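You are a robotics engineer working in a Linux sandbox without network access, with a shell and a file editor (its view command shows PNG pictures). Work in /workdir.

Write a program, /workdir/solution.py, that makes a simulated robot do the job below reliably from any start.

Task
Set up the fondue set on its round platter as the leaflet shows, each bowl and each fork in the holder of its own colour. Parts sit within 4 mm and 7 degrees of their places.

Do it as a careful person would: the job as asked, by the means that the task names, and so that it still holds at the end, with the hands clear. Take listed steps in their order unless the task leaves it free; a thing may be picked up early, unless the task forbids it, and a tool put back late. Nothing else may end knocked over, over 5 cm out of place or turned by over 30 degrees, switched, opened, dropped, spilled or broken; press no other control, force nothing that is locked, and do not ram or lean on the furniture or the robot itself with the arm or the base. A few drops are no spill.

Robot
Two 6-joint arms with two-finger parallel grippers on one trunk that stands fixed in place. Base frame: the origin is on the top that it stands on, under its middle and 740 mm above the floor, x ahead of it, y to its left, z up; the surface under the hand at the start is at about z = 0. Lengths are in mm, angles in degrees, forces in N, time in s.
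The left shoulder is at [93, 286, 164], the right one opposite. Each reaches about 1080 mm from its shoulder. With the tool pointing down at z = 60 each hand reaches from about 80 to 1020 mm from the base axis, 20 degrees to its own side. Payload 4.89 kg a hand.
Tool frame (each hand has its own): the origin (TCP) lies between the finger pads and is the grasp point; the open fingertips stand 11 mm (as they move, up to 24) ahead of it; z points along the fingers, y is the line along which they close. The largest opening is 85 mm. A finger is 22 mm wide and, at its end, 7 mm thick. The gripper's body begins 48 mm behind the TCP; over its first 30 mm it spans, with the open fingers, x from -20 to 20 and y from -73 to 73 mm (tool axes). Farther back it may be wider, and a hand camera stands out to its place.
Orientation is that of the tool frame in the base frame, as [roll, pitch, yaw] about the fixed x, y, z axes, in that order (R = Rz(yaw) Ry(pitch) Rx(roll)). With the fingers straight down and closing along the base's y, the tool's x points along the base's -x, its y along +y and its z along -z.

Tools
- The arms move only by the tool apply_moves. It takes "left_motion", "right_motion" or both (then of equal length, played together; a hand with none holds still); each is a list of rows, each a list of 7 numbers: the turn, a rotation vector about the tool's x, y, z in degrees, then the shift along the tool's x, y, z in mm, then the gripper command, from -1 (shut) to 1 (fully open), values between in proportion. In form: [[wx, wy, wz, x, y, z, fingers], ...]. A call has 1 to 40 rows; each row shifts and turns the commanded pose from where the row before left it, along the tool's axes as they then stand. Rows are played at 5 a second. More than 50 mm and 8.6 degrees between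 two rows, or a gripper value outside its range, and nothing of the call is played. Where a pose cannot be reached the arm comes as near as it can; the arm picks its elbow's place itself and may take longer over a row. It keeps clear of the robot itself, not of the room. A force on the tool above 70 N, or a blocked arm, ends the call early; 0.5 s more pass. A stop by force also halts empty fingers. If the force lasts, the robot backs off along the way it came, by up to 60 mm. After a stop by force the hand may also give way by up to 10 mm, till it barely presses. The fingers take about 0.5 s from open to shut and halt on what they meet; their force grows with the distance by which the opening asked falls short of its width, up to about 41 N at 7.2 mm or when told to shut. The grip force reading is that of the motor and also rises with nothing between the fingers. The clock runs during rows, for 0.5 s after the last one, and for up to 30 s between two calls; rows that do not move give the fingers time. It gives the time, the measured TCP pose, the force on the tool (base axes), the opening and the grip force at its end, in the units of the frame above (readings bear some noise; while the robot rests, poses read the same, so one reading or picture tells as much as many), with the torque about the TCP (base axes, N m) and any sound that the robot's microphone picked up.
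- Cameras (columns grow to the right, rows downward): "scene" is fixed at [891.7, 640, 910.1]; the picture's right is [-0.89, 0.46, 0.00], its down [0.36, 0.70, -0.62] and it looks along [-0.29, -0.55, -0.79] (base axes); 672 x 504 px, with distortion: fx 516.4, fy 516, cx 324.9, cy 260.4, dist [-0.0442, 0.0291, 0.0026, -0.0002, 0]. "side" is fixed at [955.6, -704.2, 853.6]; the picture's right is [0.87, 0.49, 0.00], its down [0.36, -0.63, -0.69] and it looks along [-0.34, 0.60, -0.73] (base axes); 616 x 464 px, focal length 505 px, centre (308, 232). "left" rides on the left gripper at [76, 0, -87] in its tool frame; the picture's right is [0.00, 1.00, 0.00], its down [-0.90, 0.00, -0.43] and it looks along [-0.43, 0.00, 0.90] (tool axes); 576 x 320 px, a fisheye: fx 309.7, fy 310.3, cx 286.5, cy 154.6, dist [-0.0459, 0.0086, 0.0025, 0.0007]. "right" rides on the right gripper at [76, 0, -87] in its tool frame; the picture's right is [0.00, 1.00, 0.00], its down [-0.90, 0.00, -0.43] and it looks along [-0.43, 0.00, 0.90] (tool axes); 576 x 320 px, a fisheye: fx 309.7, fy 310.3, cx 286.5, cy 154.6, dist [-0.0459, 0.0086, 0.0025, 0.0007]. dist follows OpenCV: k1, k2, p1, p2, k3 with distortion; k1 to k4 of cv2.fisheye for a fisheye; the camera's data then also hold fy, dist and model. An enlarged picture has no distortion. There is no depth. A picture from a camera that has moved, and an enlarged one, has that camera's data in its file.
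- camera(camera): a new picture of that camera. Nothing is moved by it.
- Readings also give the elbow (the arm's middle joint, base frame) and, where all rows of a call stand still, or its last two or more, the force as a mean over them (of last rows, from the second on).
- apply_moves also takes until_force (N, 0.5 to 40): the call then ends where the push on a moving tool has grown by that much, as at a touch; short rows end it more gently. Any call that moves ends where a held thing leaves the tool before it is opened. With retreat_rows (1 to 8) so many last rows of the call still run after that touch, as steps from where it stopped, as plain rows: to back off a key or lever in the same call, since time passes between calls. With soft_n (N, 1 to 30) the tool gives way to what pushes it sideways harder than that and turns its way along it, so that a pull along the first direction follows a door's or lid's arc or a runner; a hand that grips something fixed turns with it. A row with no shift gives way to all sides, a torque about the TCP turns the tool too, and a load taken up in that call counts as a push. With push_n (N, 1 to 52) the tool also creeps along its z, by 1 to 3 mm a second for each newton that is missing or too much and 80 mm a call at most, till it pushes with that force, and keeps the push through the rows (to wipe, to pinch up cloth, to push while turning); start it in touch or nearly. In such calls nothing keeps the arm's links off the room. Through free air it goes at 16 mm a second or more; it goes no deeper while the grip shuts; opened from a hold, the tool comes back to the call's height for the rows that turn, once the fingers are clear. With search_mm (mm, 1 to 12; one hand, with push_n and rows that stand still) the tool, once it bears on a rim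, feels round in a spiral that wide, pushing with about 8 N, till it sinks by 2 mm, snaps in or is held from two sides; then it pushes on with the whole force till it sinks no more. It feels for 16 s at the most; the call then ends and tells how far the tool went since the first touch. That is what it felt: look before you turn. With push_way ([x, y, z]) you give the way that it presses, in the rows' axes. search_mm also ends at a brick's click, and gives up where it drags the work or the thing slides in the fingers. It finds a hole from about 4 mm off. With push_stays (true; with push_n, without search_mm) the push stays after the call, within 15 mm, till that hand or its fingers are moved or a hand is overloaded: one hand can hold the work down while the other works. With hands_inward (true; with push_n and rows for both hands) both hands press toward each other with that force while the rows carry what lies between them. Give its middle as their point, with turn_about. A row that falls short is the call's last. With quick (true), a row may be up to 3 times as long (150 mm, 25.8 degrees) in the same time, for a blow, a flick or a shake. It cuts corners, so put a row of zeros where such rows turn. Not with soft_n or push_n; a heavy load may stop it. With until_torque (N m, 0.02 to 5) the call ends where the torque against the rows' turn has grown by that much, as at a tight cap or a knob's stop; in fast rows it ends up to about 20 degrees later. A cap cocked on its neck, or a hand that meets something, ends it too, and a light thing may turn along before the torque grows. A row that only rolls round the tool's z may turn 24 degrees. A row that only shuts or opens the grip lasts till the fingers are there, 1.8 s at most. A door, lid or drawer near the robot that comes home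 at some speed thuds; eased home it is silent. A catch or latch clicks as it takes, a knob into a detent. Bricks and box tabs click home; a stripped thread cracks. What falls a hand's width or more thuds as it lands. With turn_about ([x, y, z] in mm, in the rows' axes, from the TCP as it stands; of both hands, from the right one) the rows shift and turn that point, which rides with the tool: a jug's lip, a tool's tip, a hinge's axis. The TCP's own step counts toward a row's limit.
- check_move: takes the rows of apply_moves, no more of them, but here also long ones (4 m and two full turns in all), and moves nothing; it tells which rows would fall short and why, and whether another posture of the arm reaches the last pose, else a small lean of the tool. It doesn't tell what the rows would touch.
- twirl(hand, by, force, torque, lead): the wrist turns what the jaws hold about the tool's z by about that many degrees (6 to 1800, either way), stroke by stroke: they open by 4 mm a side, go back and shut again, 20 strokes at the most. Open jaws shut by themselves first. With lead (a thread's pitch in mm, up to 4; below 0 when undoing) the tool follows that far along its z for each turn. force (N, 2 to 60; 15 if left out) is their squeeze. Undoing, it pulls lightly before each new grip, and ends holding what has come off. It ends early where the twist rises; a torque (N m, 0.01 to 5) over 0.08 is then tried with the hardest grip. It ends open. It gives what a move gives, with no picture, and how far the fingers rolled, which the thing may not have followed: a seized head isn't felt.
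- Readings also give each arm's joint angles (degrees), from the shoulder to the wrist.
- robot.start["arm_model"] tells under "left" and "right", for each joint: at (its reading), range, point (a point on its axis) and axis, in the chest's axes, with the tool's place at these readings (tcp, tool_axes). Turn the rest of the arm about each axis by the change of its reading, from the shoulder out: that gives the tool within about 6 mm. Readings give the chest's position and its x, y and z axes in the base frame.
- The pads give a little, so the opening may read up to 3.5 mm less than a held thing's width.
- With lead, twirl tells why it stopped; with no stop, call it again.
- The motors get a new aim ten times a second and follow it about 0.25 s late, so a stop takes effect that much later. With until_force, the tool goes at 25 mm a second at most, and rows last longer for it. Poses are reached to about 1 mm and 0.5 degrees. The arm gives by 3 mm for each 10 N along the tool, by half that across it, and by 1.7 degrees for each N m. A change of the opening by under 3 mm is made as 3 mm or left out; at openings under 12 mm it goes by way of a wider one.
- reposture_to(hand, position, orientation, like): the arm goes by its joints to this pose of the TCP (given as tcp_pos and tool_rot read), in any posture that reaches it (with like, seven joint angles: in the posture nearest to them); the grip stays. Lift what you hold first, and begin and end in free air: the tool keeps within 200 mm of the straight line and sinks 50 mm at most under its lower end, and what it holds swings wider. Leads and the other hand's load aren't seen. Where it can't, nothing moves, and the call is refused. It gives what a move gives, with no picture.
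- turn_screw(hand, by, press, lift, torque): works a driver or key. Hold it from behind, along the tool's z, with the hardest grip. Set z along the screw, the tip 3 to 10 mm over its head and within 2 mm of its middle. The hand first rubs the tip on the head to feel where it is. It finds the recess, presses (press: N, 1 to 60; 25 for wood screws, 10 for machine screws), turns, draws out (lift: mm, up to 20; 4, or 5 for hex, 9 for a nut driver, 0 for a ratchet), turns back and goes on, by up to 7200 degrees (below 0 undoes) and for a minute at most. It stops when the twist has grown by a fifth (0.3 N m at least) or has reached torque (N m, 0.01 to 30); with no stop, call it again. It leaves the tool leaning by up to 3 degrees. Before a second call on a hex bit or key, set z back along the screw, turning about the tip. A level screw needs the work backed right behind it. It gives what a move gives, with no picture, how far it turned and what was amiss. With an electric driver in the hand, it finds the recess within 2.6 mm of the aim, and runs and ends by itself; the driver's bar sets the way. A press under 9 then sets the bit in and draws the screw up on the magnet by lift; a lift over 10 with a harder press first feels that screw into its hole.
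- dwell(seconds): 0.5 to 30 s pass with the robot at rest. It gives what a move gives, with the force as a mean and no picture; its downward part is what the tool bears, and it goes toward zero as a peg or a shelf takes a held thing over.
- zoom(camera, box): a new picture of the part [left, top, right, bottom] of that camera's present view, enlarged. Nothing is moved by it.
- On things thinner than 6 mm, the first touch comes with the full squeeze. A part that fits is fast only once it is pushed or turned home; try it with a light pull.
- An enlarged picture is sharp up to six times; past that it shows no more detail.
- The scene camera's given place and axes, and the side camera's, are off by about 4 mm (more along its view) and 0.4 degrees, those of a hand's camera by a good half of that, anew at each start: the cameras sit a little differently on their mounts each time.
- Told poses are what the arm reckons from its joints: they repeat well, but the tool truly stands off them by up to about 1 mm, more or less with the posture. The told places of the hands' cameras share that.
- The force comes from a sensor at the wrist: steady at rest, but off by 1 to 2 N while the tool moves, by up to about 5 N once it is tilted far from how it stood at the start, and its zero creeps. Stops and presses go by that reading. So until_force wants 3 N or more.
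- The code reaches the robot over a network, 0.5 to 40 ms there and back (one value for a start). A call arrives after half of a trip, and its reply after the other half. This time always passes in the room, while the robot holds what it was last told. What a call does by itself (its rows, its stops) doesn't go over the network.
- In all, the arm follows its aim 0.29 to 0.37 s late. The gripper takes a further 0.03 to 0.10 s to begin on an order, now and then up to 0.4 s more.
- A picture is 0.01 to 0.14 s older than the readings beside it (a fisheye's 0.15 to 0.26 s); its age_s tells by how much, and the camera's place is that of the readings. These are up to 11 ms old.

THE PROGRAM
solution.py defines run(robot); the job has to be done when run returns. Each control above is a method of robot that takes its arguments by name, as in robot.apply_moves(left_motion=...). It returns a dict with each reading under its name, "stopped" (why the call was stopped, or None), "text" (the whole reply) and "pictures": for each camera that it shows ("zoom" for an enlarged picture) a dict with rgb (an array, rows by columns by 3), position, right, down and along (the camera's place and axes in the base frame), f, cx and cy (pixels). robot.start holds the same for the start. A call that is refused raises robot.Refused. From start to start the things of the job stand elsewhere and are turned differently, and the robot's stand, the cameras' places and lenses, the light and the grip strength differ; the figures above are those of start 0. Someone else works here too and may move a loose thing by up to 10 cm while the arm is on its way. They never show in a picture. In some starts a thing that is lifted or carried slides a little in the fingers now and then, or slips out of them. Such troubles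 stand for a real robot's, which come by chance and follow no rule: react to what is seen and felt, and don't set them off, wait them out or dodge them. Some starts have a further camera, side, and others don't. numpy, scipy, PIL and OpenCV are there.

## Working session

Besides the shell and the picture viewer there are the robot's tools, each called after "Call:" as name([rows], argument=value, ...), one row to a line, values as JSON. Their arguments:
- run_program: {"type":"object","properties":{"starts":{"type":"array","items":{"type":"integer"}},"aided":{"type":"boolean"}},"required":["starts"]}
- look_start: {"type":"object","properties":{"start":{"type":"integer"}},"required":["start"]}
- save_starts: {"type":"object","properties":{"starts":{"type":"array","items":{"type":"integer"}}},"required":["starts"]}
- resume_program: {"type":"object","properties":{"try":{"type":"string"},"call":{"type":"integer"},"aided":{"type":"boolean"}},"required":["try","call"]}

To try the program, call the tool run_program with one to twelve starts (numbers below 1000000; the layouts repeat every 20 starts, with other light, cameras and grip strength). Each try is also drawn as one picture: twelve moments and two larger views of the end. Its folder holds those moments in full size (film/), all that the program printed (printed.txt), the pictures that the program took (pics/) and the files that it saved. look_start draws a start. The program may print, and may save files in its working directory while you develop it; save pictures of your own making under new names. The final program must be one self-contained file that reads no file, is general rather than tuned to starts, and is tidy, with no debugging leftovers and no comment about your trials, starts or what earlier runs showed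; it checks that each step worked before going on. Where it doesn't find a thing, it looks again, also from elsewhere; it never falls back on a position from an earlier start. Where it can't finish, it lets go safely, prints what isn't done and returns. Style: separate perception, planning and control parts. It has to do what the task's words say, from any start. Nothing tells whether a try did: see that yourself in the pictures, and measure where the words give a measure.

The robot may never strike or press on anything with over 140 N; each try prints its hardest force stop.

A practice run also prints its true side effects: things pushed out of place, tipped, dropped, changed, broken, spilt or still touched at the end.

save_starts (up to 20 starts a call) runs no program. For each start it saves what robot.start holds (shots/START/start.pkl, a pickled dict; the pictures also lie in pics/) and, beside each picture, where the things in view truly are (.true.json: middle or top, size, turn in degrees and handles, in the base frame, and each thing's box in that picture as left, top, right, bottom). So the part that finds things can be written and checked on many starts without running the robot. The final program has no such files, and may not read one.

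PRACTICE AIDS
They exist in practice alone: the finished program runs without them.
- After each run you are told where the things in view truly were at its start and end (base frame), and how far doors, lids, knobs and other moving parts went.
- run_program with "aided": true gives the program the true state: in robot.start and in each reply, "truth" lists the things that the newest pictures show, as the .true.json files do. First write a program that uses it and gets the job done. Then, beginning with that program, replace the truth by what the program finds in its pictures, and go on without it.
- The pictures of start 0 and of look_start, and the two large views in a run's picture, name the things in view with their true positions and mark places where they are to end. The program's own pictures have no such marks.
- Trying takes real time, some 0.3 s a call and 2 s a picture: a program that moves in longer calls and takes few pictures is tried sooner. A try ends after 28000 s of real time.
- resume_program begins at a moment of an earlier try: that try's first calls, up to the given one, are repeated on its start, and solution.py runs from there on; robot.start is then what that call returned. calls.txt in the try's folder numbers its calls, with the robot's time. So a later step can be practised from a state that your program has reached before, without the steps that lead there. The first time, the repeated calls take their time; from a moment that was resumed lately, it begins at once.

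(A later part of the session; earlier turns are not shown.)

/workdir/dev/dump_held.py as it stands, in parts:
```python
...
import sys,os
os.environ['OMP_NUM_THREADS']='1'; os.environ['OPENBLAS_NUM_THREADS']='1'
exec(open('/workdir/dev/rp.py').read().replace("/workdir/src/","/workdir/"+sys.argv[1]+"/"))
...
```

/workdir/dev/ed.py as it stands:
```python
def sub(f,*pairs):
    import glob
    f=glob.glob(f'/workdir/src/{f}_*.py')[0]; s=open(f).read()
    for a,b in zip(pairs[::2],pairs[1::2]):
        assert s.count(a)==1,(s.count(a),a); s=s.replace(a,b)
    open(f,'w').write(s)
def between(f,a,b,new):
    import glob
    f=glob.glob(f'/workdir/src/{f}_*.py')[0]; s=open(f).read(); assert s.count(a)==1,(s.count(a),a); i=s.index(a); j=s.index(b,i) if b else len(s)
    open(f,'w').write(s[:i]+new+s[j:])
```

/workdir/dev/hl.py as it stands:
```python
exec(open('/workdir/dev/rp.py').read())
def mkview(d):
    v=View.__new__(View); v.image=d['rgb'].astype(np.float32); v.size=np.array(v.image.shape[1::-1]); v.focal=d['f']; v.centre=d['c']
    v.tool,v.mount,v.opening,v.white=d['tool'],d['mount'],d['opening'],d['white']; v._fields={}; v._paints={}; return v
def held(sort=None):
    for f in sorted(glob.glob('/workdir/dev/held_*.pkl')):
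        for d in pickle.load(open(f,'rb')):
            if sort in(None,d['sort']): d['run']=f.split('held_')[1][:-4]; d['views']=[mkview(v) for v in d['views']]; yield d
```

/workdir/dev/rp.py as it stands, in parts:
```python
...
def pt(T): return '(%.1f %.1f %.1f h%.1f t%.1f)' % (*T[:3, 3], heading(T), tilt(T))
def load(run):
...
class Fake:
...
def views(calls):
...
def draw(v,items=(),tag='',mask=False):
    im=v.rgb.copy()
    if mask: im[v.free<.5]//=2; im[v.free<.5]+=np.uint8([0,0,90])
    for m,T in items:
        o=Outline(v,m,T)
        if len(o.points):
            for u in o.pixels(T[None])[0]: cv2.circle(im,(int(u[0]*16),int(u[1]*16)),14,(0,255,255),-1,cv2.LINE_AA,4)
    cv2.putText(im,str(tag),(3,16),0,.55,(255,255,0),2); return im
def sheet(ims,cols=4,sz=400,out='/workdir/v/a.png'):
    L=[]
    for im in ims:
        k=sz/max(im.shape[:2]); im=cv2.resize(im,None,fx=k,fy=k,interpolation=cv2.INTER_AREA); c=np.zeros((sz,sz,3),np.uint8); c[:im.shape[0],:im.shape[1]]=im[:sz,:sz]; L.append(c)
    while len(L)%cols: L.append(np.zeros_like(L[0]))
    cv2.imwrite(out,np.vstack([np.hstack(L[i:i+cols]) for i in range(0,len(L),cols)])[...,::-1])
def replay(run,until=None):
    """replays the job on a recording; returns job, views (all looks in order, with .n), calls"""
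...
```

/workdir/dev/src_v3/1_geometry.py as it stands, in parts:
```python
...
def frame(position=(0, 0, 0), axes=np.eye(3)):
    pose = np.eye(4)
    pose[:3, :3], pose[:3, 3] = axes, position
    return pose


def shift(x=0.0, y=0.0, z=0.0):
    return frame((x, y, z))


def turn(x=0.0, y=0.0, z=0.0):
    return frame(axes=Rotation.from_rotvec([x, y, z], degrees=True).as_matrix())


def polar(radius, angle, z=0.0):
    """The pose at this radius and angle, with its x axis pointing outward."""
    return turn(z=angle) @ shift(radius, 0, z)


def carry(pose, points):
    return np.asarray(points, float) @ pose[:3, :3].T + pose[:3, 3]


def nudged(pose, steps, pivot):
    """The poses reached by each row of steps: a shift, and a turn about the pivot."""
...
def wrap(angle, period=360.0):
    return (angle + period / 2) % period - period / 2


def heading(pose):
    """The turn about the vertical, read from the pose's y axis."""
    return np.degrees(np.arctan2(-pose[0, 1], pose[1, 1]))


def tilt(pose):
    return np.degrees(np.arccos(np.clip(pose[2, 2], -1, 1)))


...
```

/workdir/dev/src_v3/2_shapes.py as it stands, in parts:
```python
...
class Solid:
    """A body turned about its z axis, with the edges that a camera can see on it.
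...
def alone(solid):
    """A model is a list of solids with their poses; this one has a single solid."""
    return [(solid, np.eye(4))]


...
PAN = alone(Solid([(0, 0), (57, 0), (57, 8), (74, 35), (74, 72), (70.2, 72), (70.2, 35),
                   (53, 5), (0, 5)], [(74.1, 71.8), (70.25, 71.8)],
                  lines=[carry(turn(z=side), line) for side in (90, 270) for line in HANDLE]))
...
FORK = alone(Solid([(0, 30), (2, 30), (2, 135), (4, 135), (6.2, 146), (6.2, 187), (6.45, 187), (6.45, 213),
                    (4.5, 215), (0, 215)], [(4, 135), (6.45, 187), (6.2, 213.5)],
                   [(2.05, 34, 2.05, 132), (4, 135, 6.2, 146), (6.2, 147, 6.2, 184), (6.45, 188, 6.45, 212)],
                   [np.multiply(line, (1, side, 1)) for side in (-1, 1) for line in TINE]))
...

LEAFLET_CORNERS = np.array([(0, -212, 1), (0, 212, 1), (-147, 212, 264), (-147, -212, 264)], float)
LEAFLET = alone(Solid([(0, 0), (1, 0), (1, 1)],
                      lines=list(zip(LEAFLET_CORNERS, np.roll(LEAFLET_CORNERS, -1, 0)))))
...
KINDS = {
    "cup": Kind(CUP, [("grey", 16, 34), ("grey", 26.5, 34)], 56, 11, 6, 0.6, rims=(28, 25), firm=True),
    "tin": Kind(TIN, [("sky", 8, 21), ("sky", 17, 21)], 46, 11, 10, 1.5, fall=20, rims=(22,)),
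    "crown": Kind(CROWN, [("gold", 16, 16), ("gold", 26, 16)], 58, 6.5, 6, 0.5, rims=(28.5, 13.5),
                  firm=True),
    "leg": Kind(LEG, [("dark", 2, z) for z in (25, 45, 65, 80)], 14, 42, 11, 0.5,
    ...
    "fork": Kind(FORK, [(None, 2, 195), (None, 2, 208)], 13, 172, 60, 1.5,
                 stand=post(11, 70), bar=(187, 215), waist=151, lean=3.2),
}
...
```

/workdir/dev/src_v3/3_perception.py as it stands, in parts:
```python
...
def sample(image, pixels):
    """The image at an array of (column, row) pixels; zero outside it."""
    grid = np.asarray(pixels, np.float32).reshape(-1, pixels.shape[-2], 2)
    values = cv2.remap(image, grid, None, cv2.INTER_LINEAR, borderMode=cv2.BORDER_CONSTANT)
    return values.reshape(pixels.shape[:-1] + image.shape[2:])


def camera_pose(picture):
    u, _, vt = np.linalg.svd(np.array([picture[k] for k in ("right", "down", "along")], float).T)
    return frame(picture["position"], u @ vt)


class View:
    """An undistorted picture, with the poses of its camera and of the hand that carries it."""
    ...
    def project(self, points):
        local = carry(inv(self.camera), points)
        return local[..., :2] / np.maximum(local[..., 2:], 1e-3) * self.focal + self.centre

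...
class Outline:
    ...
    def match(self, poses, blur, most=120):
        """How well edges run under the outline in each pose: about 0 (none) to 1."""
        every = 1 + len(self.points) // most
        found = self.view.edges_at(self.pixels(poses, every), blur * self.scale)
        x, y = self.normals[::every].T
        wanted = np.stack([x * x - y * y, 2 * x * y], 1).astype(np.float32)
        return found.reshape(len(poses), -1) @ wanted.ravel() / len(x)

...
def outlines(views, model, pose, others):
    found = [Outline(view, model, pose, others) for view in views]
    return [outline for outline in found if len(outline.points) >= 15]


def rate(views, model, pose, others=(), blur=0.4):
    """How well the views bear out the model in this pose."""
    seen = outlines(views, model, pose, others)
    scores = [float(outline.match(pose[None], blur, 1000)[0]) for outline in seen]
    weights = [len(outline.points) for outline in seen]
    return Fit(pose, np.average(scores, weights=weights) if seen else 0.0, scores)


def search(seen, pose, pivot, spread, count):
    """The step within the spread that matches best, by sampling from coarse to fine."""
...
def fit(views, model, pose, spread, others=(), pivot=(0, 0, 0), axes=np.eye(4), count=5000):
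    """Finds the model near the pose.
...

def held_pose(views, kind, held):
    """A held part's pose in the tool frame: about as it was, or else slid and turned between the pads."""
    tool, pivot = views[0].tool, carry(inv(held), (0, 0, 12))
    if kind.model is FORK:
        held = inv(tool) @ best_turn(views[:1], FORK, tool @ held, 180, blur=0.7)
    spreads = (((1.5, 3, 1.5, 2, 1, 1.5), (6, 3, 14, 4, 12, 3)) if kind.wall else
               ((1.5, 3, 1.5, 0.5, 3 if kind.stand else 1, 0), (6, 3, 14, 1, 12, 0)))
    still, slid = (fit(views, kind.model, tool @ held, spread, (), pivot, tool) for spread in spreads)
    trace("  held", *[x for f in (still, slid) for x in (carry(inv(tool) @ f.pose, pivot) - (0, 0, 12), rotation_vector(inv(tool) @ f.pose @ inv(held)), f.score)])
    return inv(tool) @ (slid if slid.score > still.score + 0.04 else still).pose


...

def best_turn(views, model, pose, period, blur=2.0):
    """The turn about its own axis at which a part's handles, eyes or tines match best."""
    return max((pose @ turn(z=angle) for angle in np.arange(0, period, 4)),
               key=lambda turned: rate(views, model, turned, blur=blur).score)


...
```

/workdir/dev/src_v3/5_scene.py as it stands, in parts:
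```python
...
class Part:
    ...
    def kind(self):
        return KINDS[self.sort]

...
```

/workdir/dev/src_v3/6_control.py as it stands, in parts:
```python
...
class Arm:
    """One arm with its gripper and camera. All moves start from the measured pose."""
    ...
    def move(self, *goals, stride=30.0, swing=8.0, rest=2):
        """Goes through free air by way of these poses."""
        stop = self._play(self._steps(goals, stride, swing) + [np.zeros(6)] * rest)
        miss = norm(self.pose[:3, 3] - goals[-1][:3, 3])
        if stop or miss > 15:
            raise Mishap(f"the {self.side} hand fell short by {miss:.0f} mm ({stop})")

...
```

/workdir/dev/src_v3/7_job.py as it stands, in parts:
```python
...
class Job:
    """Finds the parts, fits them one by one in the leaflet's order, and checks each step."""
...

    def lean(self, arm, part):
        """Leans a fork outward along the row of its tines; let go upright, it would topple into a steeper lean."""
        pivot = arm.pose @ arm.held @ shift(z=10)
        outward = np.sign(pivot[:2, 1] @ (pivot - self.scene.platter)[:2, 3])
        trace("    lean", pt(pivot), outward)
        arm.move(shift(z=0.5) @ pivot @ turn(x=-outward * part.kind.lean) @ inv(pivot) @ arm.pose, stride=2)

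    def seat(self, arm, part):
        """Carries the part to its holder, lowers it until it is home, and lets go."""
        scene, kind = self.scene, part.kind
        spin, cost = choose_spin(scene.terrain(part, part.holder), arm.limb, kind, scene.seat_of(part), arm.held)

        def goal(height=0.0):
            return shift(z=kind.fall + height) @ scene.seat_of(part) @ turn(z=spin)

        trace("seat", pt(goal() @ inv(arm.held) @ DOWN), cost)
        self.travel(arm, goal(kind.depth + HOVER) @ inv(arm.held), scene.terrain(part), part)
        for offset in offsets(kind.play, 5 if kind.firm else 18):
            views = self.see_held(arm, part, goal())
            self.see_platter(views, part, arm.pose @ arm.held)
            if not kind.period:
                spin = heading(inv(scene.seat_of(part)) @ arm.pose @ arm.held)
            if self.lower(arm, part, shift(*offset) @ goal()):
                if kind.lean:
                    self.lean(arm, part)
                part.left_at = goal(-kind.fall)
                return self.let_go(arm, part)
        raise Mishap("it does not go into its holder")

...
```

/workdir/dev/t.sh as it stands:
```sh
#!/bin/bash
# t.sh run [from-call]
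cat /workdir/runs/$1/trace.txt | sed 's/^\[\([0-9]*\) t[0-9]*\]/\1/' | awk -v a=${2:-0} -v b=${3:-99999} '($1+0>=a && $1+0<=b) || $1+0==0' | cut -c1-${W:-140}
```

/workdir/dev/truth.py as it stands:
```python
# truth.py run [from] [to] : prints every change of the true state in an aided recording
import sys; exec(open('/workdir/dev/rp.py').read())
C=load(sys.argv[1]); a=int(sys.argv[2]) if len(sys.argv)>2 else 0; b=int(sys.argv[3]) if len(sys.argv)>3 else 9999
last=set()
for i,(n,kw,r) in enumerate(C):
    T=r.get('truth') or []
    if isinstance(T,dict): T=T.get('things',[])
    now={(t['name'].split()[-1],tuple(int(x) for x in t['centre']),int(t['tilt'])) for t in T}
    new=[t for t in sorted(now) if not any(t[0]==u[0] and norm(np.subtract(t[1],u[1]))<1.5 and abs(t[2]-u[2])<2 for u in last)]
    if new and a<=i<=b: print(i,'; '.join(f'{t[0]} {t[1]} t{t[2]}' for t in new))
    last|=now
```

```bash
cd /workdir && python3 - <<'E'
exec(open('dev/ed.py').read())
sub(2,'''
LEAFLET_CORNERS =''','''NECK = alone(Solid(FORK[0][0].section, [(4, 135)], [(4, 135, 6.2, 146)]))
CAP_EDGE = 186.0

LEAFLET_CORNERS =''')
sub(3,'''def held_pose(views, kind, held):
    """A held part's pose in the tool frame: about as it was, or else slid and turned between the pads."""
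    tool, pivot = views[0].tool, carry(inv(held), (0, 0, 12))
    if kind.model is FORK:
        held = inv(tool) @ best_turn(views[:1], FORK, tool @ held, 180, blur=0.7)
''','''def cap_edge(view, pose):
    """The height on a fork, taken to be in this pose, at which the hue changes from the wood's to the cap's."""
    z = np.arange(164, 205, 0.2)
    facing = np.degrees(np.arctan2(*carry(inv(pose), view.eye)[1::-1]))
    lines = [carry(pose @ polar(6.3, facing + angle), np.outer(z, (0, 0, 1))) for angle in range(-24, 25, 6)]
    colours = sample(view.image, view.project(np.array(lines))).mean(0, keepdims=True) / np.float32(view.white)
    colours = cv2.blur(colours, (9, 1))
    hue = cv2.cvtColor(colours, cv2.COLOR_RGB2HSV)[0, :, 0]
    change = np.minimum(np.abs(wrap(hue[16:] - hue[:-16])), 25)
    return z[8 + np.argmax(change ** 2 * norm(colours[0, 9:-7] - colours[0, 7:-9], axis=1))]


def held_fork(view, held):
    """A held fork's pose in the tool frame: its cap shows how far it has slid, its neck how far it has swung."""
    pose = view.tool @ held
    swings = np.outer(np.arange(-12, 12, 0.1), [0, 0, 0, *view.tool[:3, 1]])
    for _ in range(2):
        pose = pose @ shift(z=cap_edge(view, pose) - CAP_EDGE)
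        poses = nudged(pose, swings, carry(pose, (0, 0, CAP_EDGE)))
        scores = np.max([neck.match(poses, 0.4) for neck in outlines([view], NECK, pose, ())] or [[0]], axis=0)
        pose = poses[scores.argmax()]
    trace("  held fork", (inv(view.tool) @ pose - held)[:3, 3], scores.max())
    return inv(view.tool) @ pose if scores.max() > 0.25 else held


def held_pose(views, kind, held):
    """A held part's pose in the tool frame: about as it was, or else slid and turned between the pads."""
    if kind.model is FORK:
        return held_fork(views[0], held)
    tool, pivot = views[0].tool, carry(inv(held), (0, 0, 12))
''','''def best_turn(views, model, pose, period, blur=2.0):
    """The turn about its own axis at which a part's handles, eyes or tines match best."""''','''def best_turn(views, model, pose, period):
    """The turn about its own axis at which a part's handles or eyes match best."""''','rate(views, model, turned, blur=blur)','rate(views, model, turned, blur=2.0)')
between(7,'    def lean(self, arm, part):','    def seat(self','''    def lean(self, arm, part):
        """Leans a fork outward against its holder; let go upright, it would topple into a steeper lean."""
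        foot = frame((arm.pose @ arm.held)[:3, 3]) @ turn(z=heading(arm.pose))
        outward = np.sign(foot[:2, 0] @ (foot - self.scene.platter)[:2, 3])
        leant = foot @ shift(outward * part.kind.play, 0, 0.5) @ turn(y=outward * part.kind.lean)
        arm.move(shift(z=0.5) @ arm.pose, leant @ inv(foot) @ arm.pose, stride=2)

''')
sub(2,'lean=3.2','lean=3.0')
E
cat > /tmp/t5.py <<'E'
exec(open('dev/hl.py').read())
def trace(*a): pass
first={}; rg=np.random.default_rng(1); out=[]
for d in held('fork'):
    key=(d['run'],d['name']); prior=first.setdefault(key,d['prior']); v=d['views'][0]
    if d['n']>360 and d['run']=='022_start5': continue
    H=held_fork(v,prior); errs=[]
    for k in range(25):
        pr=nudged(prior,[0,0,rg.uniform(-15,3),0,rg.uniform(-6,6),0],np.array([0,0,5.]))[0]
        errs.append(abs((held_fork(v,pr)-H)[0,3]))
    out.append(f"{d['colour'][:2]} {(H-prior)[[0,2],3].round(1)} {max(errs):.1f}")
print('; '.join(out))
E
python3 /tmp/t5.py; W=150 dev/t.sh 022_start11 300 375 | grep -vE 'grip|lifted' | cut -c1-118;  python3 dev/truth.py 022_start11 300 380 | cut -c1-100
```

```text
ye [ 1.9 -0.4] 0.4; re [ 1.3 -0.2] 0.8; gr [3.6 0.4] 0.4; gr [3.9 0.4] 0.8; ye [ 0.3 -0.2] 0.5; re [0.7 0.8] 0.6; gr [ 0.3 -0. ] 0.6; pu [ 3.3 -0. ] 0.4; bl [ 1.6 -0.6] 0.5; ye [ 1.6 -0.4] 0.6; re [0.6 0.4] 0.7; gr [ 1.6 -0. ] 0.5; pu [1.6 0.4] 13.2; bl [1.  0.4] 0.5; ye [ 0.3 -0.4] 4.1; re [0.3 0.6] 0.4; gr [-0.3  0.4] 0.6; pu [1.6 0.6] 0.4; bl [ 1.3 -0.2] 0.4; ye [1.  0.4] 6.1; re [1.3 0.2] 0.9; gr [0.7 0.6] 0.4; pu [ 1.  -0.4] 0.4; bl [ 2.6 -1.2] 0.9; ye [ 1.6 -0.2] 0.7; ye [ 2.  -0.4] 0.7; ye [ 1.3 -0. ] 0.7; ye [ 1.9 -0.2] 0.5
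301 seat (479.5 56.1 170.5 h45.2 t0.2) 0.0
304   held [-1.3  1.  -0.3] [ 0.2  0.3 -1.6] 0.49 [-3.3  1.1 -0.3] [-0.1 -0.7 -0.8] 0.57
304   platter (530.2 7.1 0.3 h-0.2 t0.0) [36.2 34.6]
304   holder [-0.2 -0.3] 0.27
306     gap True [0.1 0.3 0. ]
311   platter (530.5 7.2 -0.2 h-0.3 t0.0) [37.2 37.2]
311   holder [ 0.8 -0.6] 0.41
311   verify (-0.9 -1.6 -0.0 h3.7 t0.0) 0.61 (-1.1 -1.7 -0.1 h3.8 t0.2) 0.61 0.96
317 inspect guard (465.0 355.9 12.0 h0.0 t0.0) [38.9 46. ] 0.99
320   confirm (0.0 -0.2 0.4 h0.0 t0.6) 0.47 0.97
322 seat (503.7 -19.2 208.3 h-45.5 t0.2) 0.0
325   held [-0.  -1.   0.2] [-0.3 -0.3  0. ] 0.52 [-0.1 -1.   0.3] [-0.3 -0.4 -0. ] 0.52
325   platter (530.2 5.3 -0.3 h-0.0 t0.0) [37.6 39.3]
325   holder [-0.1  1.2] 0.5
327     gap True [-0.   0.6  6.9]
330   held [-0.   0.1  0. ] [0.4 0.1 0. ] 0.47 [-0.   0.1  0. ] [0.4 0.1 0. ] 0.47
330   platter (530.1 5.3 -0.7 h-0.0 t0.0) [37.9 40.2]
330   holder [-1.1  1. ] 0.48
332     gap True [ 0.1 -0.3  7.4]
335   held [ 0.  -0.  -0.1] [ 0.  0. -0.] 0.48 [ 0.  -0.  -0.3] [ 0.1 -0.  -0. ] 0.47
335   platter (530.3 5.3 -0.6 h-0.0 t0.0) [40.1 42.3]
335   holder [-1.3  1.1] 0.36
337     gap True [-0.1  0.1  7.6]
340   held [ 0.  -0.   0.2] [-0.3 -0.4 -0. ] 0.49 [0.1 0.  0.2] [-0.2 -0.6 -0. ] 0.49
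340   platter (530.2 5.3 -0.5 h-0.0 t0.0) [39.2 40.4]
340   holder [-1.6  1.1] 0.44
342     gap True [ 0.3 -0.1  5.4]
345   held [-0.   0.1 -0.4] [0.4 1.  0. ] 0.48 [-0.1  0.1 -0.3] [0.3 1.4 0. ] 0.49
345   platter (530.8 4.7 -1.0 h-0.0 t0.0) [39.8 40. ]
345   holder [-1.6  1.1] 0.0
347     gap True [0.4 0.2 8.1]
350   held [-0.  -0.1  0.1] [-0.4 -0.2  0. ] 0.48 [-0.  -0.1  0.2] [-0.4 -0.2  0. ] 0.48
350   platter (530.2 5.3 -0.4 h-0.1 t0.0) [37.7 41.5]
350   holder [-1.5  1.1] 0.42
352     gap True [0.4 0.1 6.9]
355   held [ 0.  -0.   0.2] [-0.5 -0.5 -0. ] 0.52 [ 0.  -0.   0.2] [-0.5 -0.8 -0. ] 0.52
355   platter (530.2 5.3 -0.6 h-0.0 t0.0) [37.4 39.4]
355   holder [-1.6  1.1] 0.42
357     gap True [0.1 0.1 7. ]
360   held [ 0.  -0.  -0.1] [-0.1 -0.2 -0. ] 0.47 [ 0.  -0.  -0.2] [-0.  -0.3 -0. ] 0.47
360   platter (530.4 5.1 -0.7 h-0.1 t0.0) [40.6 42.8]
360   holder [-1.6  1.1] 0.0
362     gap True [0.4 0.1 7.5]
365   held [ 0.  0. -0.] [-0.  -0.2 -0. ] 0.47 [ 0.1  0.  -0.1] [ 0.  -0.3 -0. ] 0.47
365   platter (530.3 5.2 -0.8 h-0.0 t0.0) [37.3 42. ]
365   holder [-1.5  1.2] 0.39
367     gap True [-0.6 -0.3  0.3]
372   platter (530.4 5.4 -0.5 h0.0 t0.0) [36.1 36.6]
372   holder [-0.9  1.4] 0.22
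372   verify (2.1 1.7 -0.0 h0.0 t0.0) 0.56 (2.1 1.7 -0.0 h0.0 t0.1) 0.56 0.98
300 pan (539, -444, 48) t0
301 pan (538, -444, 67) t1
302 pan (534, 8, 163) t1
305 pan (531, 6, 153) t1
306 pan (532, 6, 144) t0
322 guard (465, 354, 45) t0
323 guard (530, 6, 211) t0
326 guard (530, 5, 196) t1
327 guard (530, 5, 192) t1
331 guard (528, 5, 196) t1
332 guard (528, 6, 193) t1
333 guard (528, 6, 210) t1
336 guard (529, 3, 196) t1
337 guard (529, 3, 193) t0
338 guard (529, 3, 210) t0
341 guard (530, 7, 197) t1
342 guard (530, 7, 190) t3
343 guard (530, 7, 210) t2
347 guard (527, 4, 193) t0
348 guard (527, 4, 210) t0
351 guard (532, 4, 197) t0
352 guard (532, 3, 193) t1
353 guard (532, 3, 211) t1
356 guard (528, 8, 196) t1
357 guard (528, 8, 193) t0
358 guard (528, 8, 211) t1
361 guard (528, 2, 197) t1
366 guard (532, 6, 197) t1
367 guard (532, 6, 186) t0
```

```bash
cd /workdir && sed -i 's/^CAP_EDGE = 186.0/CAP_EDGE = 186.5/' src/2_shapes.py && for r in "1 380 398" "4 294 312" "12 318 336" "2 294 312"; do set -- $r; echo == $1; W=125 dev/t.sh 022_start$1 $2 $3 | grep -vE 'lifted|confirm|at grip|grip pan'; python3 dev/truth.py 022_start$1 $2 $3 | tr '\n' ';' | cut -c1-300; echo; done
```

```text
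== 1
381 inspect pan (476.2 -366.9 12.0 h44.7 t0.0) [45.3 55.6] 0.91
386 seat (602.9 4.5 171.5 h90.1 t0.1) 0.19
389   held [ 0.3 -1.   0.2] [-0.2 -0.3 -0.7] 0.53 [ 3.1 -0.6  0.5] [-1.  -0.7  1.6] 0.56
389   platter (530.2 3.6 -0.7 h-0.2 t0.0) [33.6 39.2]
389   holder [ 0.6 -0.1] 0.25
391     gap True [ 0.  -0.7  1.2]
396   platter (530.3 3.5 -0.5 h-0.2 t0.0) [36.  39.4]
396   holder [-0.6 -0.1] 0.28
396   verify (1.0 3.4 -0.0 h-1.0 t0.0) 0.59 (0.6 3.4 0.2 h-1.0 t0.4) 0.62 0.94
398 grip guard (458.1 317.2 47.6 h-15.0 t0.0) 0.0
386 pan (473, -366, 66) t1;387 pan (532, 3, 169) t1;390 pan (529, 2, 151) t1;391 pan (529, 2, 144) t1;

== 4
295 inspect pan (473.7 -364.7 12.0 h44.8 t0.0) [63.3 65. ] 0.95
300 seat (601.9 4.6 170.7 h90.3 t0.0) 0.19
303   held [ 0.3 -2.7  1.3] [ 1.5 -0.7 -0.3] 0.47 [ 2.8 -1.3  5.5] [0.8 0.1 1.7] 0.6
303   platter (528.4 6.0 -0.2 h-0.2 t0.0) [38.4 44.1]
303   holder [-0.3  0.3] 0.31
305     gap True [-0.3  0.3  0.3]
310   platter (528.4 6.0 -0.4 h-0.1 t0.0) [40.9 41.2]
310   holder [0.3 0.2] 0.35
310   verify (1.2 -3.2 0.1 h1.4 t0.0) 0.64 (1.3 -3.5 0.1 h0.0 t0.3) 0.63 0.92
312 grip guard (428.4 326.8 48.5 h-15.0 t0.0) 0.0
299 pan (473, -367, 48) t0;300 pan (472, -368, 66) t1;301 pan (534, 6, 163) t1;304 pan (530, 8, 152) t0;305 pan (529, 9, 144) t0;

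== 12
319 inspect pan (506.5 -448.3 12.0 h113.1 t0.0) [57.7 55.6] 0.94
324 seat (581.0 -46.5 171.4 h45.2 t0.0) 0.01
327   held [-0.7 -3.3  0.1] [ 1.   0.1 -0.9] 0.23 [ 2.1 -1.8 -0.3] [ 1.1 -0.2 -2.8] 0.4
327   platter (528.2 4.9 -0.3 h0.0 t0.0) [42.1 38.6]
327   holder [-0.2  0.4] 0.13
329     gap True [ 0.5 -0.   1.2]
334   platter (528.4 4.7 -0.6 h0.1 t0.0) [48.3 49.1]
334   holder [ 0.4 -0.3] 0.32
334   verify (0.9 -1.4 -0.0 h1.6 t0.0) 0.58 (0.8 -1.7 -0.2 h2.2 t0.2) 0.58 0.87
336 grip guard (454.6 315.8 48.3 h-15.0 t0.0) 0.0
323 pan (500, -448, 48) t0;324 pan (501, -448, 67) t1;325 pan (531, 0, 168) t1;328 pan (529, 6, 152) t1;329 pan (529, 6, 144) t0;

== 2
295 inspect pan (480.7 -373.8 12.0 h46.3 t0.0) [57.3 62.2] 0.95
300 seat (603.0 4.8 170.4 h89.9 t0.1) 0.19
303   held [ 0.7 -1.1  0.4] [-0.3 -0.4 -0.2] 0.54 [ 1.1 -1.1  0.4] [-0.2 -0.8  0.3] 0.55
303   platter (529.1 4.3 -1.8 h-0.1 t0.0) [34.5 41.4]
303   holder [0.4 0.5] 0.3
305     gap True [0.2 0.  2.4]
310   platter (528.9 4.4 -1.3 h-0.0 t0.0) [40.5 41.8]
310   holder [0.3 1. ] 0.36
310   verify (1.1 -0.3 0.5 h-0.3 t0.0) 0.61 (1.0 -0.6 0.5 h-0.4 t0.3) 0.63 0.91
312 grip guard (455.9 317.1 48.3 h-15.0 t0.0) 0.0
299 pan (480, -375, 48) t0;300 pan (480, -375, 66) t1;301 pan (532, 5, 166) t1;304 pan (529, 6, 150) t1;305 pan (529, 6, 144) t0;
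```

```bash
cd /workdir && cat > /tmp/t6.py <<'E'
exec(open('dev/hl.py').read())
ims=[]
for d in held('pan'):
    if d['run'][9:] in('1','4','12'):
        for v in d['views']: ims.append(draw(v,[(PAN,v.tool@d['post'])],d['run'][9:]))
sheet(ims[::2]+ims[1::2],3,520)
E
python3 /tmp/t6.py
```

```text
(no output)
```

View /workdir/v/a.png

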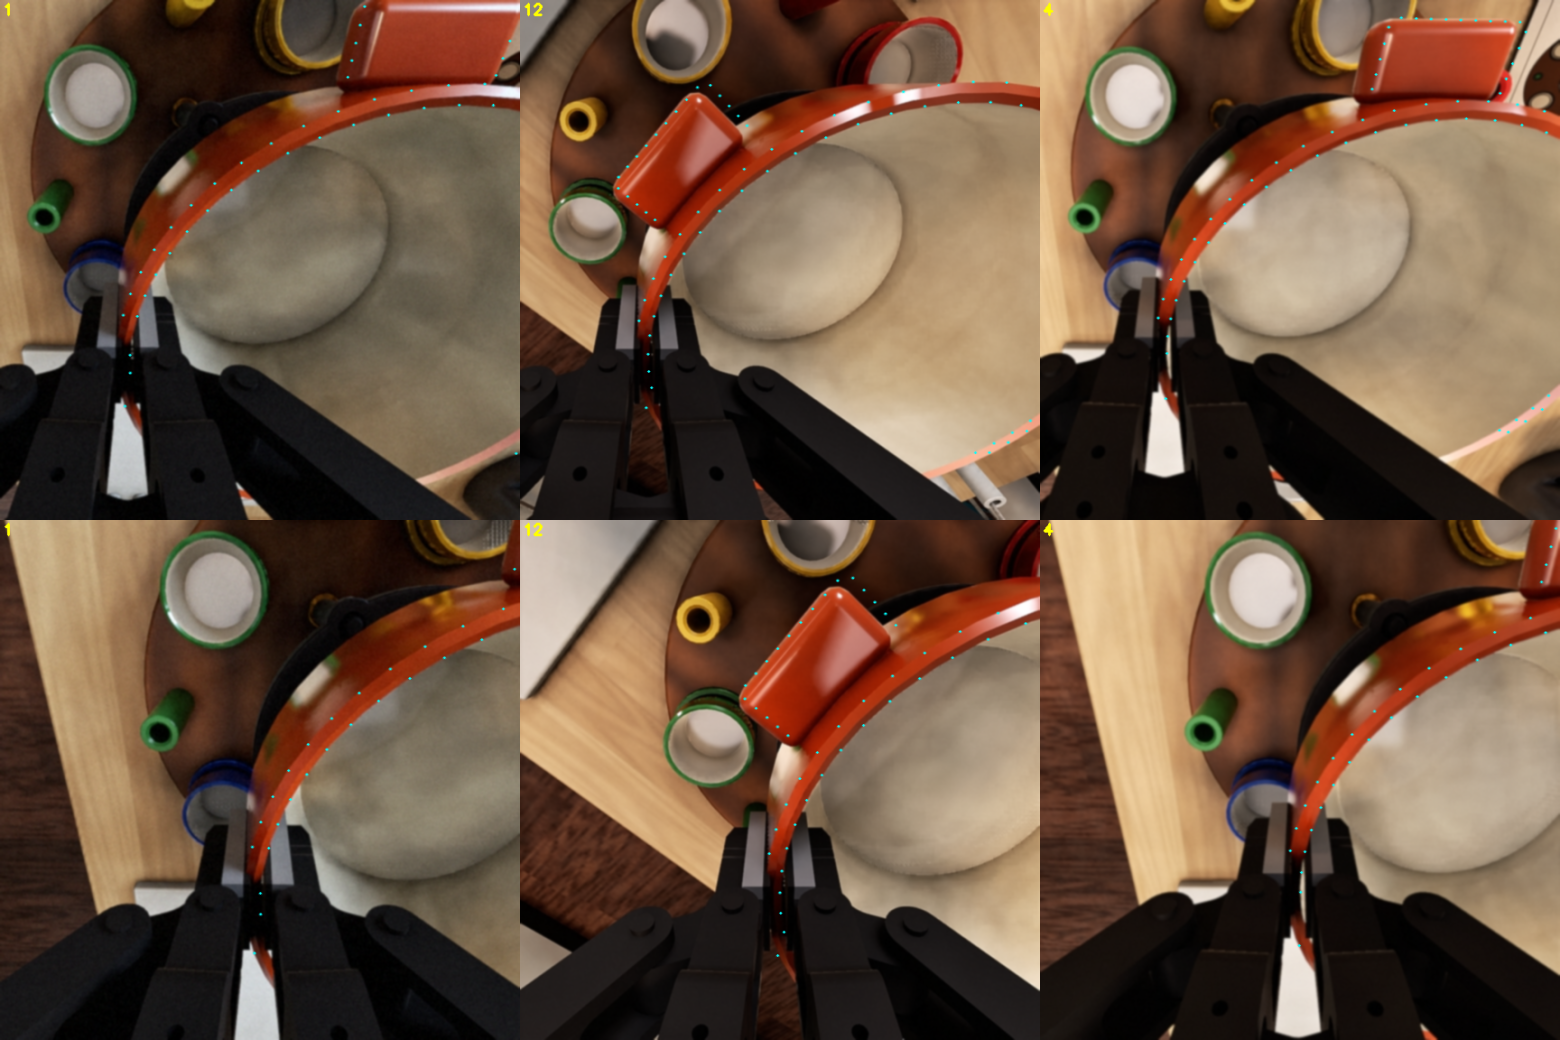

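```bash
cd /workdir && cat > dev/dump_all.py <<'E'
# dump_all.py RUN... : stores the calibrated camera mounts and whites of recorded runs (by replaying the calibration)
import sys,os
os.environ['OMP_NUM_THREADS']='1'; os.environ['OPENBLAS_NUM_THREADS']='1'
exec(open('/workdir/dev/rp.py').read())
cv2.setNumThreads(1)
def trace(*a): pass
Job.locate=lambda s,v: None
for run in sys.argv[1:]:
    job,V,C=replay(run,'survey')
    pickle.dump({a.side:(a.mount,a.centre,a.white) for a in job.arms},open(f'/workdir/dev/cal_{run}.pkl','wb')); del job,V,C
E
cat >> dev/hl.py <<'E'
import re
def rviews(run,ks=None):
    """calibrated views of a recording (needs dev/dump_all.py)"""
    C=load(run); cal=pickle.load(open(f'/workdir/dev/cal_{run}.pkl','rb')); arms={h:Arm(Fake(C),h) for h in cal}; V={}
    for i,(n,kw,rep) in enumerate(C):
        if n=='apply_moves':
            for h in arms:
                if h+'_motion' in kw: arms[h].reading=rep
        if n=='zoom' and (ks is None or i in ks):
            p=rep['pictures']['zoom']; a=arms[kw['camera']]; m,c,w=cal[a.side]
            V[i]=View(p,camera_pose(p)@inv(a.told_mount)@c,m,a.opening,w); V[i].side=a.side
    return V
def tr(run,pat):
    """(call, pose, line) of trace lines that match"""
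    out=[]
    for l in open(f'/workdir/runs/{run}/trace.txt'):
        if re.search(pat,l):
            m=re.search(r'\((\S+) (\S+) (\S+) h(\S+) t',l); x=[float(a) for a in m.groups()] if m else [0]*4
            out.append((int(l[1:].split()[0]),shift(*x[:3])@turn(z=x[3]),l.strip()))
    return out
E
(python3 dev/dump_all.py 022_start1 022_start2 022_start4 &) ; python3 dev/dump_all.py 022_start5 022_start11 022_start12; sleep 5; cat > /tmp/t7.py <<'E'
exec(open('dev/hl.py').read())
S=[]
for s in (1,2,4,5,11,12):
    run=f'022_start{s}'; n,P,_=tr(run,'inspect pan')[-1]; V=rviews(run,range(n-2,n+4)); vs=list(V.values())
    P=fit(vs,PAN,P,(2,2,0,0,0,3)).pose; S.append((vs,P))
pickle.dump([([dict(rgb=v.rgb,f=v.focal,c=v.centre,tool=v.tool,mount=v.mount,opening=v.opening,white=v.white) for v in vs],P) for vs,P in S],open('/tmp/pan.pkl','wb'))
sec=PAN[0][0].section
best=[]
for z in np.arange(2,16,1.):
    sc=[]; R=np.arange(36,58,0.5)
    for r in R:
        M=alone(Solid([(0,0),(57,0),(57,8),(74,35),(74,72),(70.2,72),(70.2,35),(r+3,z-1.5),(0,z-1.5)],[(r,z)]))
        sc.append(np.mean([rate(vs,M,P).score for vs,P in S]))
    print(z,R[np.argmax(sc)],round(max(sc),3))
sheet([draw(v,[(PAN,P)]) for vs,P in S[::2] for v in vs[:2]],3,520)
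E
python3 /tmp/t7.py
```

```text
2.0 57.5 0.304
3.0 52.5 0.296
4.0 52.5 0.389
5.0 52.0 0.437
6.0 51.5 0.339
7.0 53.0 0.317
8.0 53.0 0.341
9.0 52.5 0.327
10.0 53.0 0.29
11.0 53.0 0.267
12.0 53.0 0.25
13.0 53.5 0.234
14.0 51.5 0.225
15.0 51.0 0.22
```

View /workdir/v/a.png

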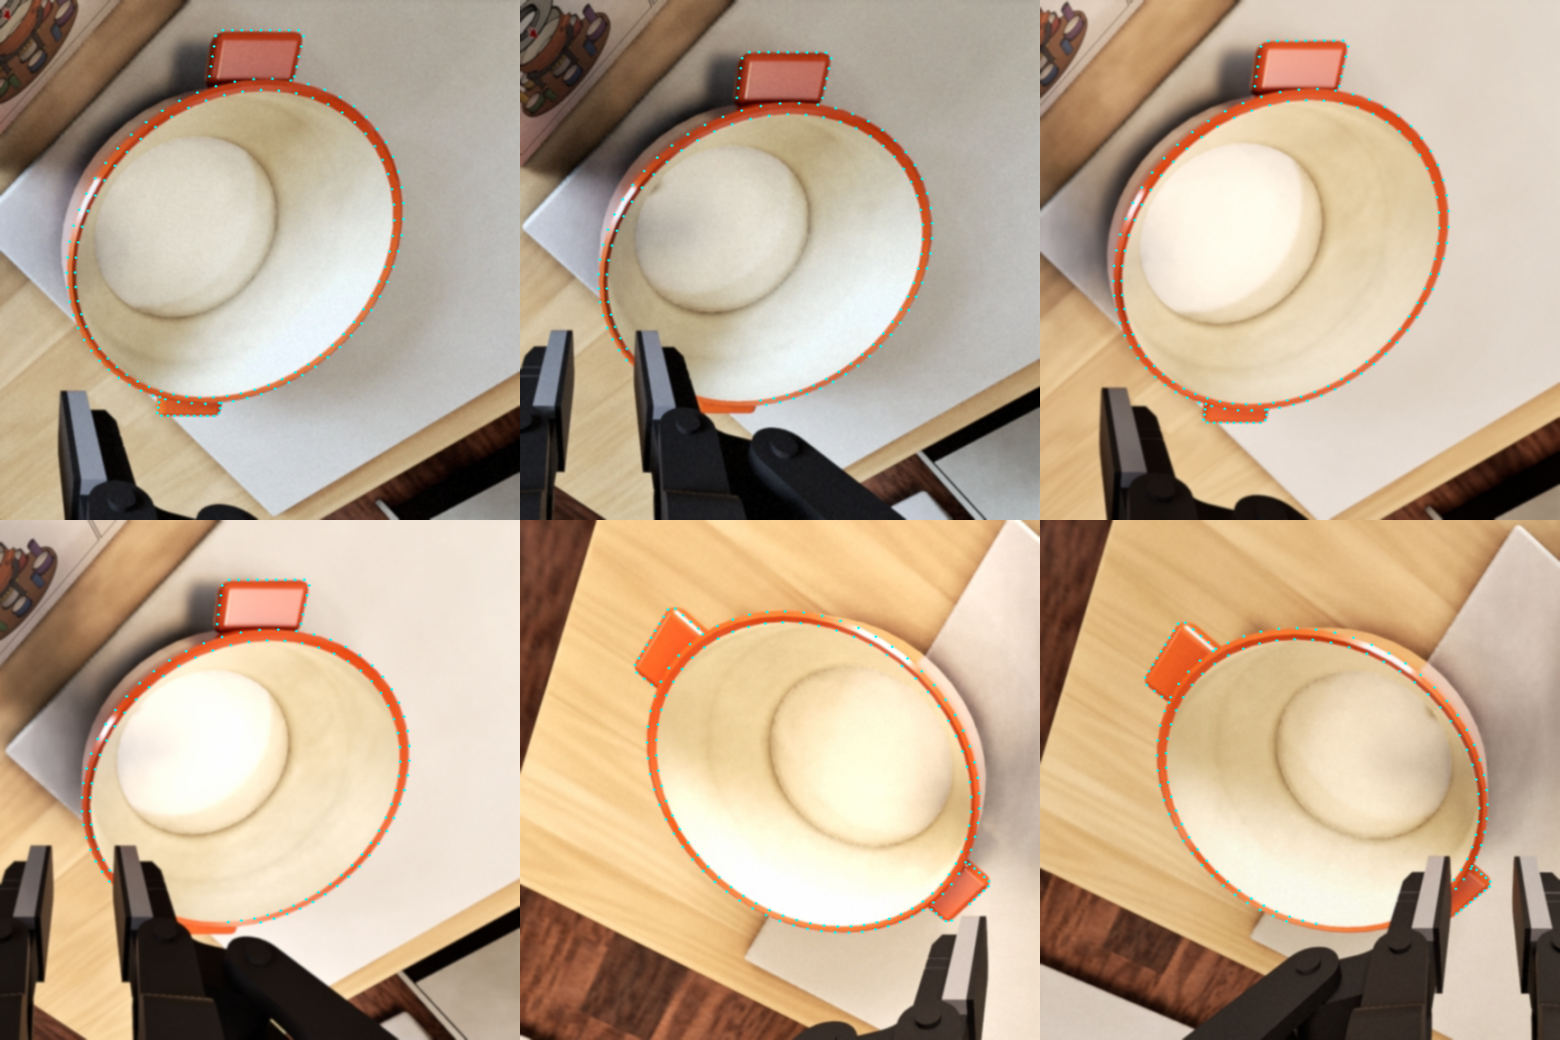

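```bash
cd /workdir && cat >> dev/hl.py <<'E'
def truth_at(run,n,name,_c={}):
    if run not in _c:
        f=open(f'/workdir/runs/{run}/calls.pkl','rb'); L=[]
        while True:
            try: r=pickle.load(f)[2]
            except Exception: break
            T=r.get('truth') or []; L.append(T.get('things',[]) if isinstance(T,dict) else T)
        _c[run]=L
    for k in range(n,-1,-1):
        t=[t for t in _c[run][k] if name in t['name']]
        if t: return t
E
cat > /tmp/t6.py <<'E'
exec(open('dev/hl.py').read())
def trace(*a): pass
from dataclasses import replace
P0=PAN[0][0]
P1=alone(Solid(P0.section,P0.rims+[(52.1,5)],(),P0.lines))
for sort,name,h,models in(('pan','pan',36,[PAN,P1]),):
  for d in held(sort):
    run=d['run']; n=d['n']; T=truth_at(run,n,name)[0]; TP=np.array(truth_at(run,n,'platter')[0]['centre'])
    pl=[p for k,p,l in tr(run,r'\]   platter') if k==n+1][0]; v=d['views']; out=[]
    for H in [d['prior']]+[held_pose(v,replace(KINDS[sort],model=M),d['prior']) for M in models]:
        e=carry(v[0].tool@H,(0,0,h))-pl[:3,3]*(1,1,0)-(np.array(T['centre'])-TP*(1,1,0)); out+=[e.round(1),round(tilt(v[0].tool@H),1)]
    print(run[9:],*out,'true tilt',T['tilt'],'tool x',v[0].tool[:2,0].round(1))
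E
python3 /tmp/t6.py
```

```text
1 [-2.4  1.1  0.9] 0.6 [-1.4  0.   0.9] 0.8 [-0.6 -0.1 -0.6] 1.4 true tilt 1 tool x [ 0. -1.]
11 [-1.6 -3.8  1. ] 0.4 [0.8 0.1 1. ] 0.6 [-0.1  0.1  0. ] 0.6 true tilt 1 tool x [-0.7 -0.7]
12 [2.4 5.2 1.4] 0.5 [ 0.6 -0.4  0.6] 1.8 [0.4 0.  1.6] 1.6 true tilt 1 tool x [-0.7 -0.7]
2 [-2.6  0.5  0.5] 0.4 [-1.5 -0.3  0.5] 0.3 [-0.8 -0.5 -0.6] 1.1 true tilt 1 tool x [-0. -1.]
4 [-2.7 -0.4  6. ] 0.8 [-1.1 -1.  -0.5] 1.3 [-1.  -1.1 -0.5] 1.5 true tilt 1 tool x [ 0. -1.]
5 [-1.7  1.1  1. ] 0.5 [-0.5 -0.1  0.7] 1.0 [ 0.2 -0.2 -0.4] 1.5 true tilt 1 tool x [-0. -1.]
```

```bash
cd /workdir && cat > /tmp/t8.py <<'E'
exec(open('dev/hl.py').read())
for run,a in(('022_start1',386),('022_start4',300)):
  C=load(run)
  for i in range(a,a+8):
    n,kw,r=C[i]; T=[t for t in r.get('truth') or [] if 'pan' in t['name']]
    print(i,n,np.array(r['right_tcp_pos']) if 'right_tcp_pos' in r else '',r.get('right_tool_rot',''),r.get('right_force',''),[(t['centre'],t['yaw'],t['tilt']) for t in T], np.round(np.sum(kw['right_motion'],0)[:6],1) if n=='apply_moves' else '')
E
python3 /tmp/t8.py
```

```text
386 apply_moves [ 425.2 -417.    95.1] [-179.5, 0.1, 134.8] [0.7, -0.9, -4.9] [([473.0, -366.0, 66.0], 135.0, 1)] [  0.    0.    0.   -0.   -0.1 -20. ]
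387 apply_moves [602.1   4.9 197.5] [-179.7, 0.4, -90.0] [0.5, -0.8, -4.6] [([532.0, 3.0, 169.0], -90.0, 1)] [  -0.5   -0.4 -135.3 -240.3  263.5 -101.3]
388 zoom    [([532.0, 3.0, 169.0], -90.0, 1)] 
389 zoom    [([532.0, 3.0, 169.0], -90.0, 1)] 
390 apply_moves [599.6   3.8 179.5] [179.9, -0.5, -90.5] [0.8, -1.2, -4.5] [([529.0, 2.0, 151.0], -91.0, 1)] [-0.1  0.8  0.8  1.1  2.3 17.5]
391 apply_moves [599.9   3.2 172.2] [179.4, -0.7, -90.7] [0.2, -0.8, -2.7] [([529.0, 2.0, 144.0], -91.0, 1)] [ 0.3 -0.1  0.3 -0.3 -0.3 16.5]
392 apply_moves [599.7   3.2 172. ] [-179.8, -0.7, -90.7] [0.9, -1.2, 1.3] [([529.0, 2.0, 144.0], -91.0, 0)] [0. 0. 0. 0. 0. 0.]
393 apply_moves [599.1   2.9 267.8] [-179.8, -0.7, -90.7] [0.8, -1.2, 0.1] [([529.0, 2.0, 144.0], -91.0, 0)] [  0.    0.    0.    1.2  -0.3 -96. ]
300 apply_moves [ 421.6 -416.1   94.8] [-179.5, 0.3, 135.0] [0.0, 0.1, -6.8] [([472.0, -368.0, 66.0], 135.0, 1)] [  0.    0.    0.    0.   -0.1 -20. ]
301 apply_moves [603.5   3.5 196.5] [-179.6, 0.5, -89.9] [0.2, 0.6, -5.5] [([534.0, 6.0, 163.0], -90.0, 1)] [  -0.9   -0.3 -135.3 -247.1  260.9 -100.2]
302 zoom    [([534.0, 6.0, 163.0], -90.0, 1)] 
303 zoom    [([534.0, 6.0, 163.0], -90.0, 1)] 
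304 apply_moves [600.2   8.6 184.7] [179.2, 0.1, -88.3] [0.4, 0.1, -5.6] [([530.0, 8.0, 152.0], -88.0, 0)] [-1.2  0.4 -1.6 -4.9  3.3 11.5]
305 apply_moves [599.9   8.8 176.3] [178.9, 0.0, -88.3] [-0.2, 0.4, -5.9] [([529.0, 9.0, 144.0], -88.0, 0)] [ 0.  -0.   0.   0.2 -0.2 16.7]
306 apply_moves [599.9   8.8 176.2] [178.9, 0.0, -88.3] [0.3, 0.4, -1.2] [([529.0, 8.0, 144.0], -88.0, 0)] [0. 0. 0. 0. 0. 0.]
307 apply_moves [599.7   8.8 272.4] [178.9, 0.0, -88.3] [0.1, 0.1, -1.0] [([529.0, 8.0, 144.0], -88.0, 0)] [ -0.   -0.    0.    0.    1.8 -96. ]
```

```bash
cd /workdir && cat > /tmp/t8.py <<'E'
exec(open('dev/hl.py').read())
for d in held('pan'):
    v=d['views'][0]; run=d['run']; C=load(run); r=C[d['n']-1][2]; p=C[d['n']][2]['pictures']['zoom']
    print(run,'goal',pt(d['goal']),'view tool',v.tool[:3,3],'told',r['right_tcp_pos'],'prior',pt(v.tool@d['prior']),'post',pt(v.tool@d['post']),pickle.load(open(f'dev/cal_{run}.pkl','rb'))['right'][1][1,3])
print(p['right'],p['down'],p['position'])
E
python3 /tmp/t8.py
```

```text
022_start1 goal (530.8 4.3 108.1 h-180.0 t0.0) view tool [601.71   2.56 197.8 ] told [602.1, 4.9, 197.5] prior (530.0 3.0 133.9 h179.9 t0.6) post (530.9 2.1 133.9 h-179.4 t0.8) -1.4000000000000001
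022_start11 goal (530.7 5.3 107.5 h-179.8 t0.0) view tool [480.62  57.48 190.47] told [481.1, 54.9, 190.1] prior (531.7 6.0 128.0 h179.9 t0.4) post (534.4 10.4 128.1 h-179.3 t0.6) 2.3000000000000003
022_start12 goal (529.5 4.1 107.7 h-179.9 t0.0) view tool [582.97 -45.66 196.85] told [583.5, -46.6, 197.2] prior (531.8 5.4 133.4 h-179.9 t0.5) post (529.9 -0.5 132.2 h-177.1 t1.1) -0.35000000000000003
022_start2 goal (530.9 4.1 107.6 h-179.7 t0.0) view tool [600.46   5.45 193.78] told [601.8, 5.3, 194.3] prior (528.8 4.8 130.5 h-179.8 t0.4) post (529.6 4.2 130.5 h-179.6 t0.4) -1.1500000000000001
022_start4 goal (529.8 4.5 108.0 h-179.9 t0.0) view tool [601.56   6.26 196.28] told [603.5, 3.5, 196.5] prior (530.0 7.0 133.0 h179.9 t0.8) post (532.0 6.3 126.6 h178.3 t1.3) 0.8500000000000001
022_start5 goal (540.5 4.1 108.7 h179.3 t0.0) view tool [612.48   4.46 197.23] told [614.0, 3.1, 197.2] prior (540.8 5.6 134.0 h179.4 t0.5) post (542.0 4.8 133.7 h-179.8 t1.0) -0.05
[-1.    0.01 -0.01] [0.   0.9  0.44] [611.5 -73.4 284.4]
```

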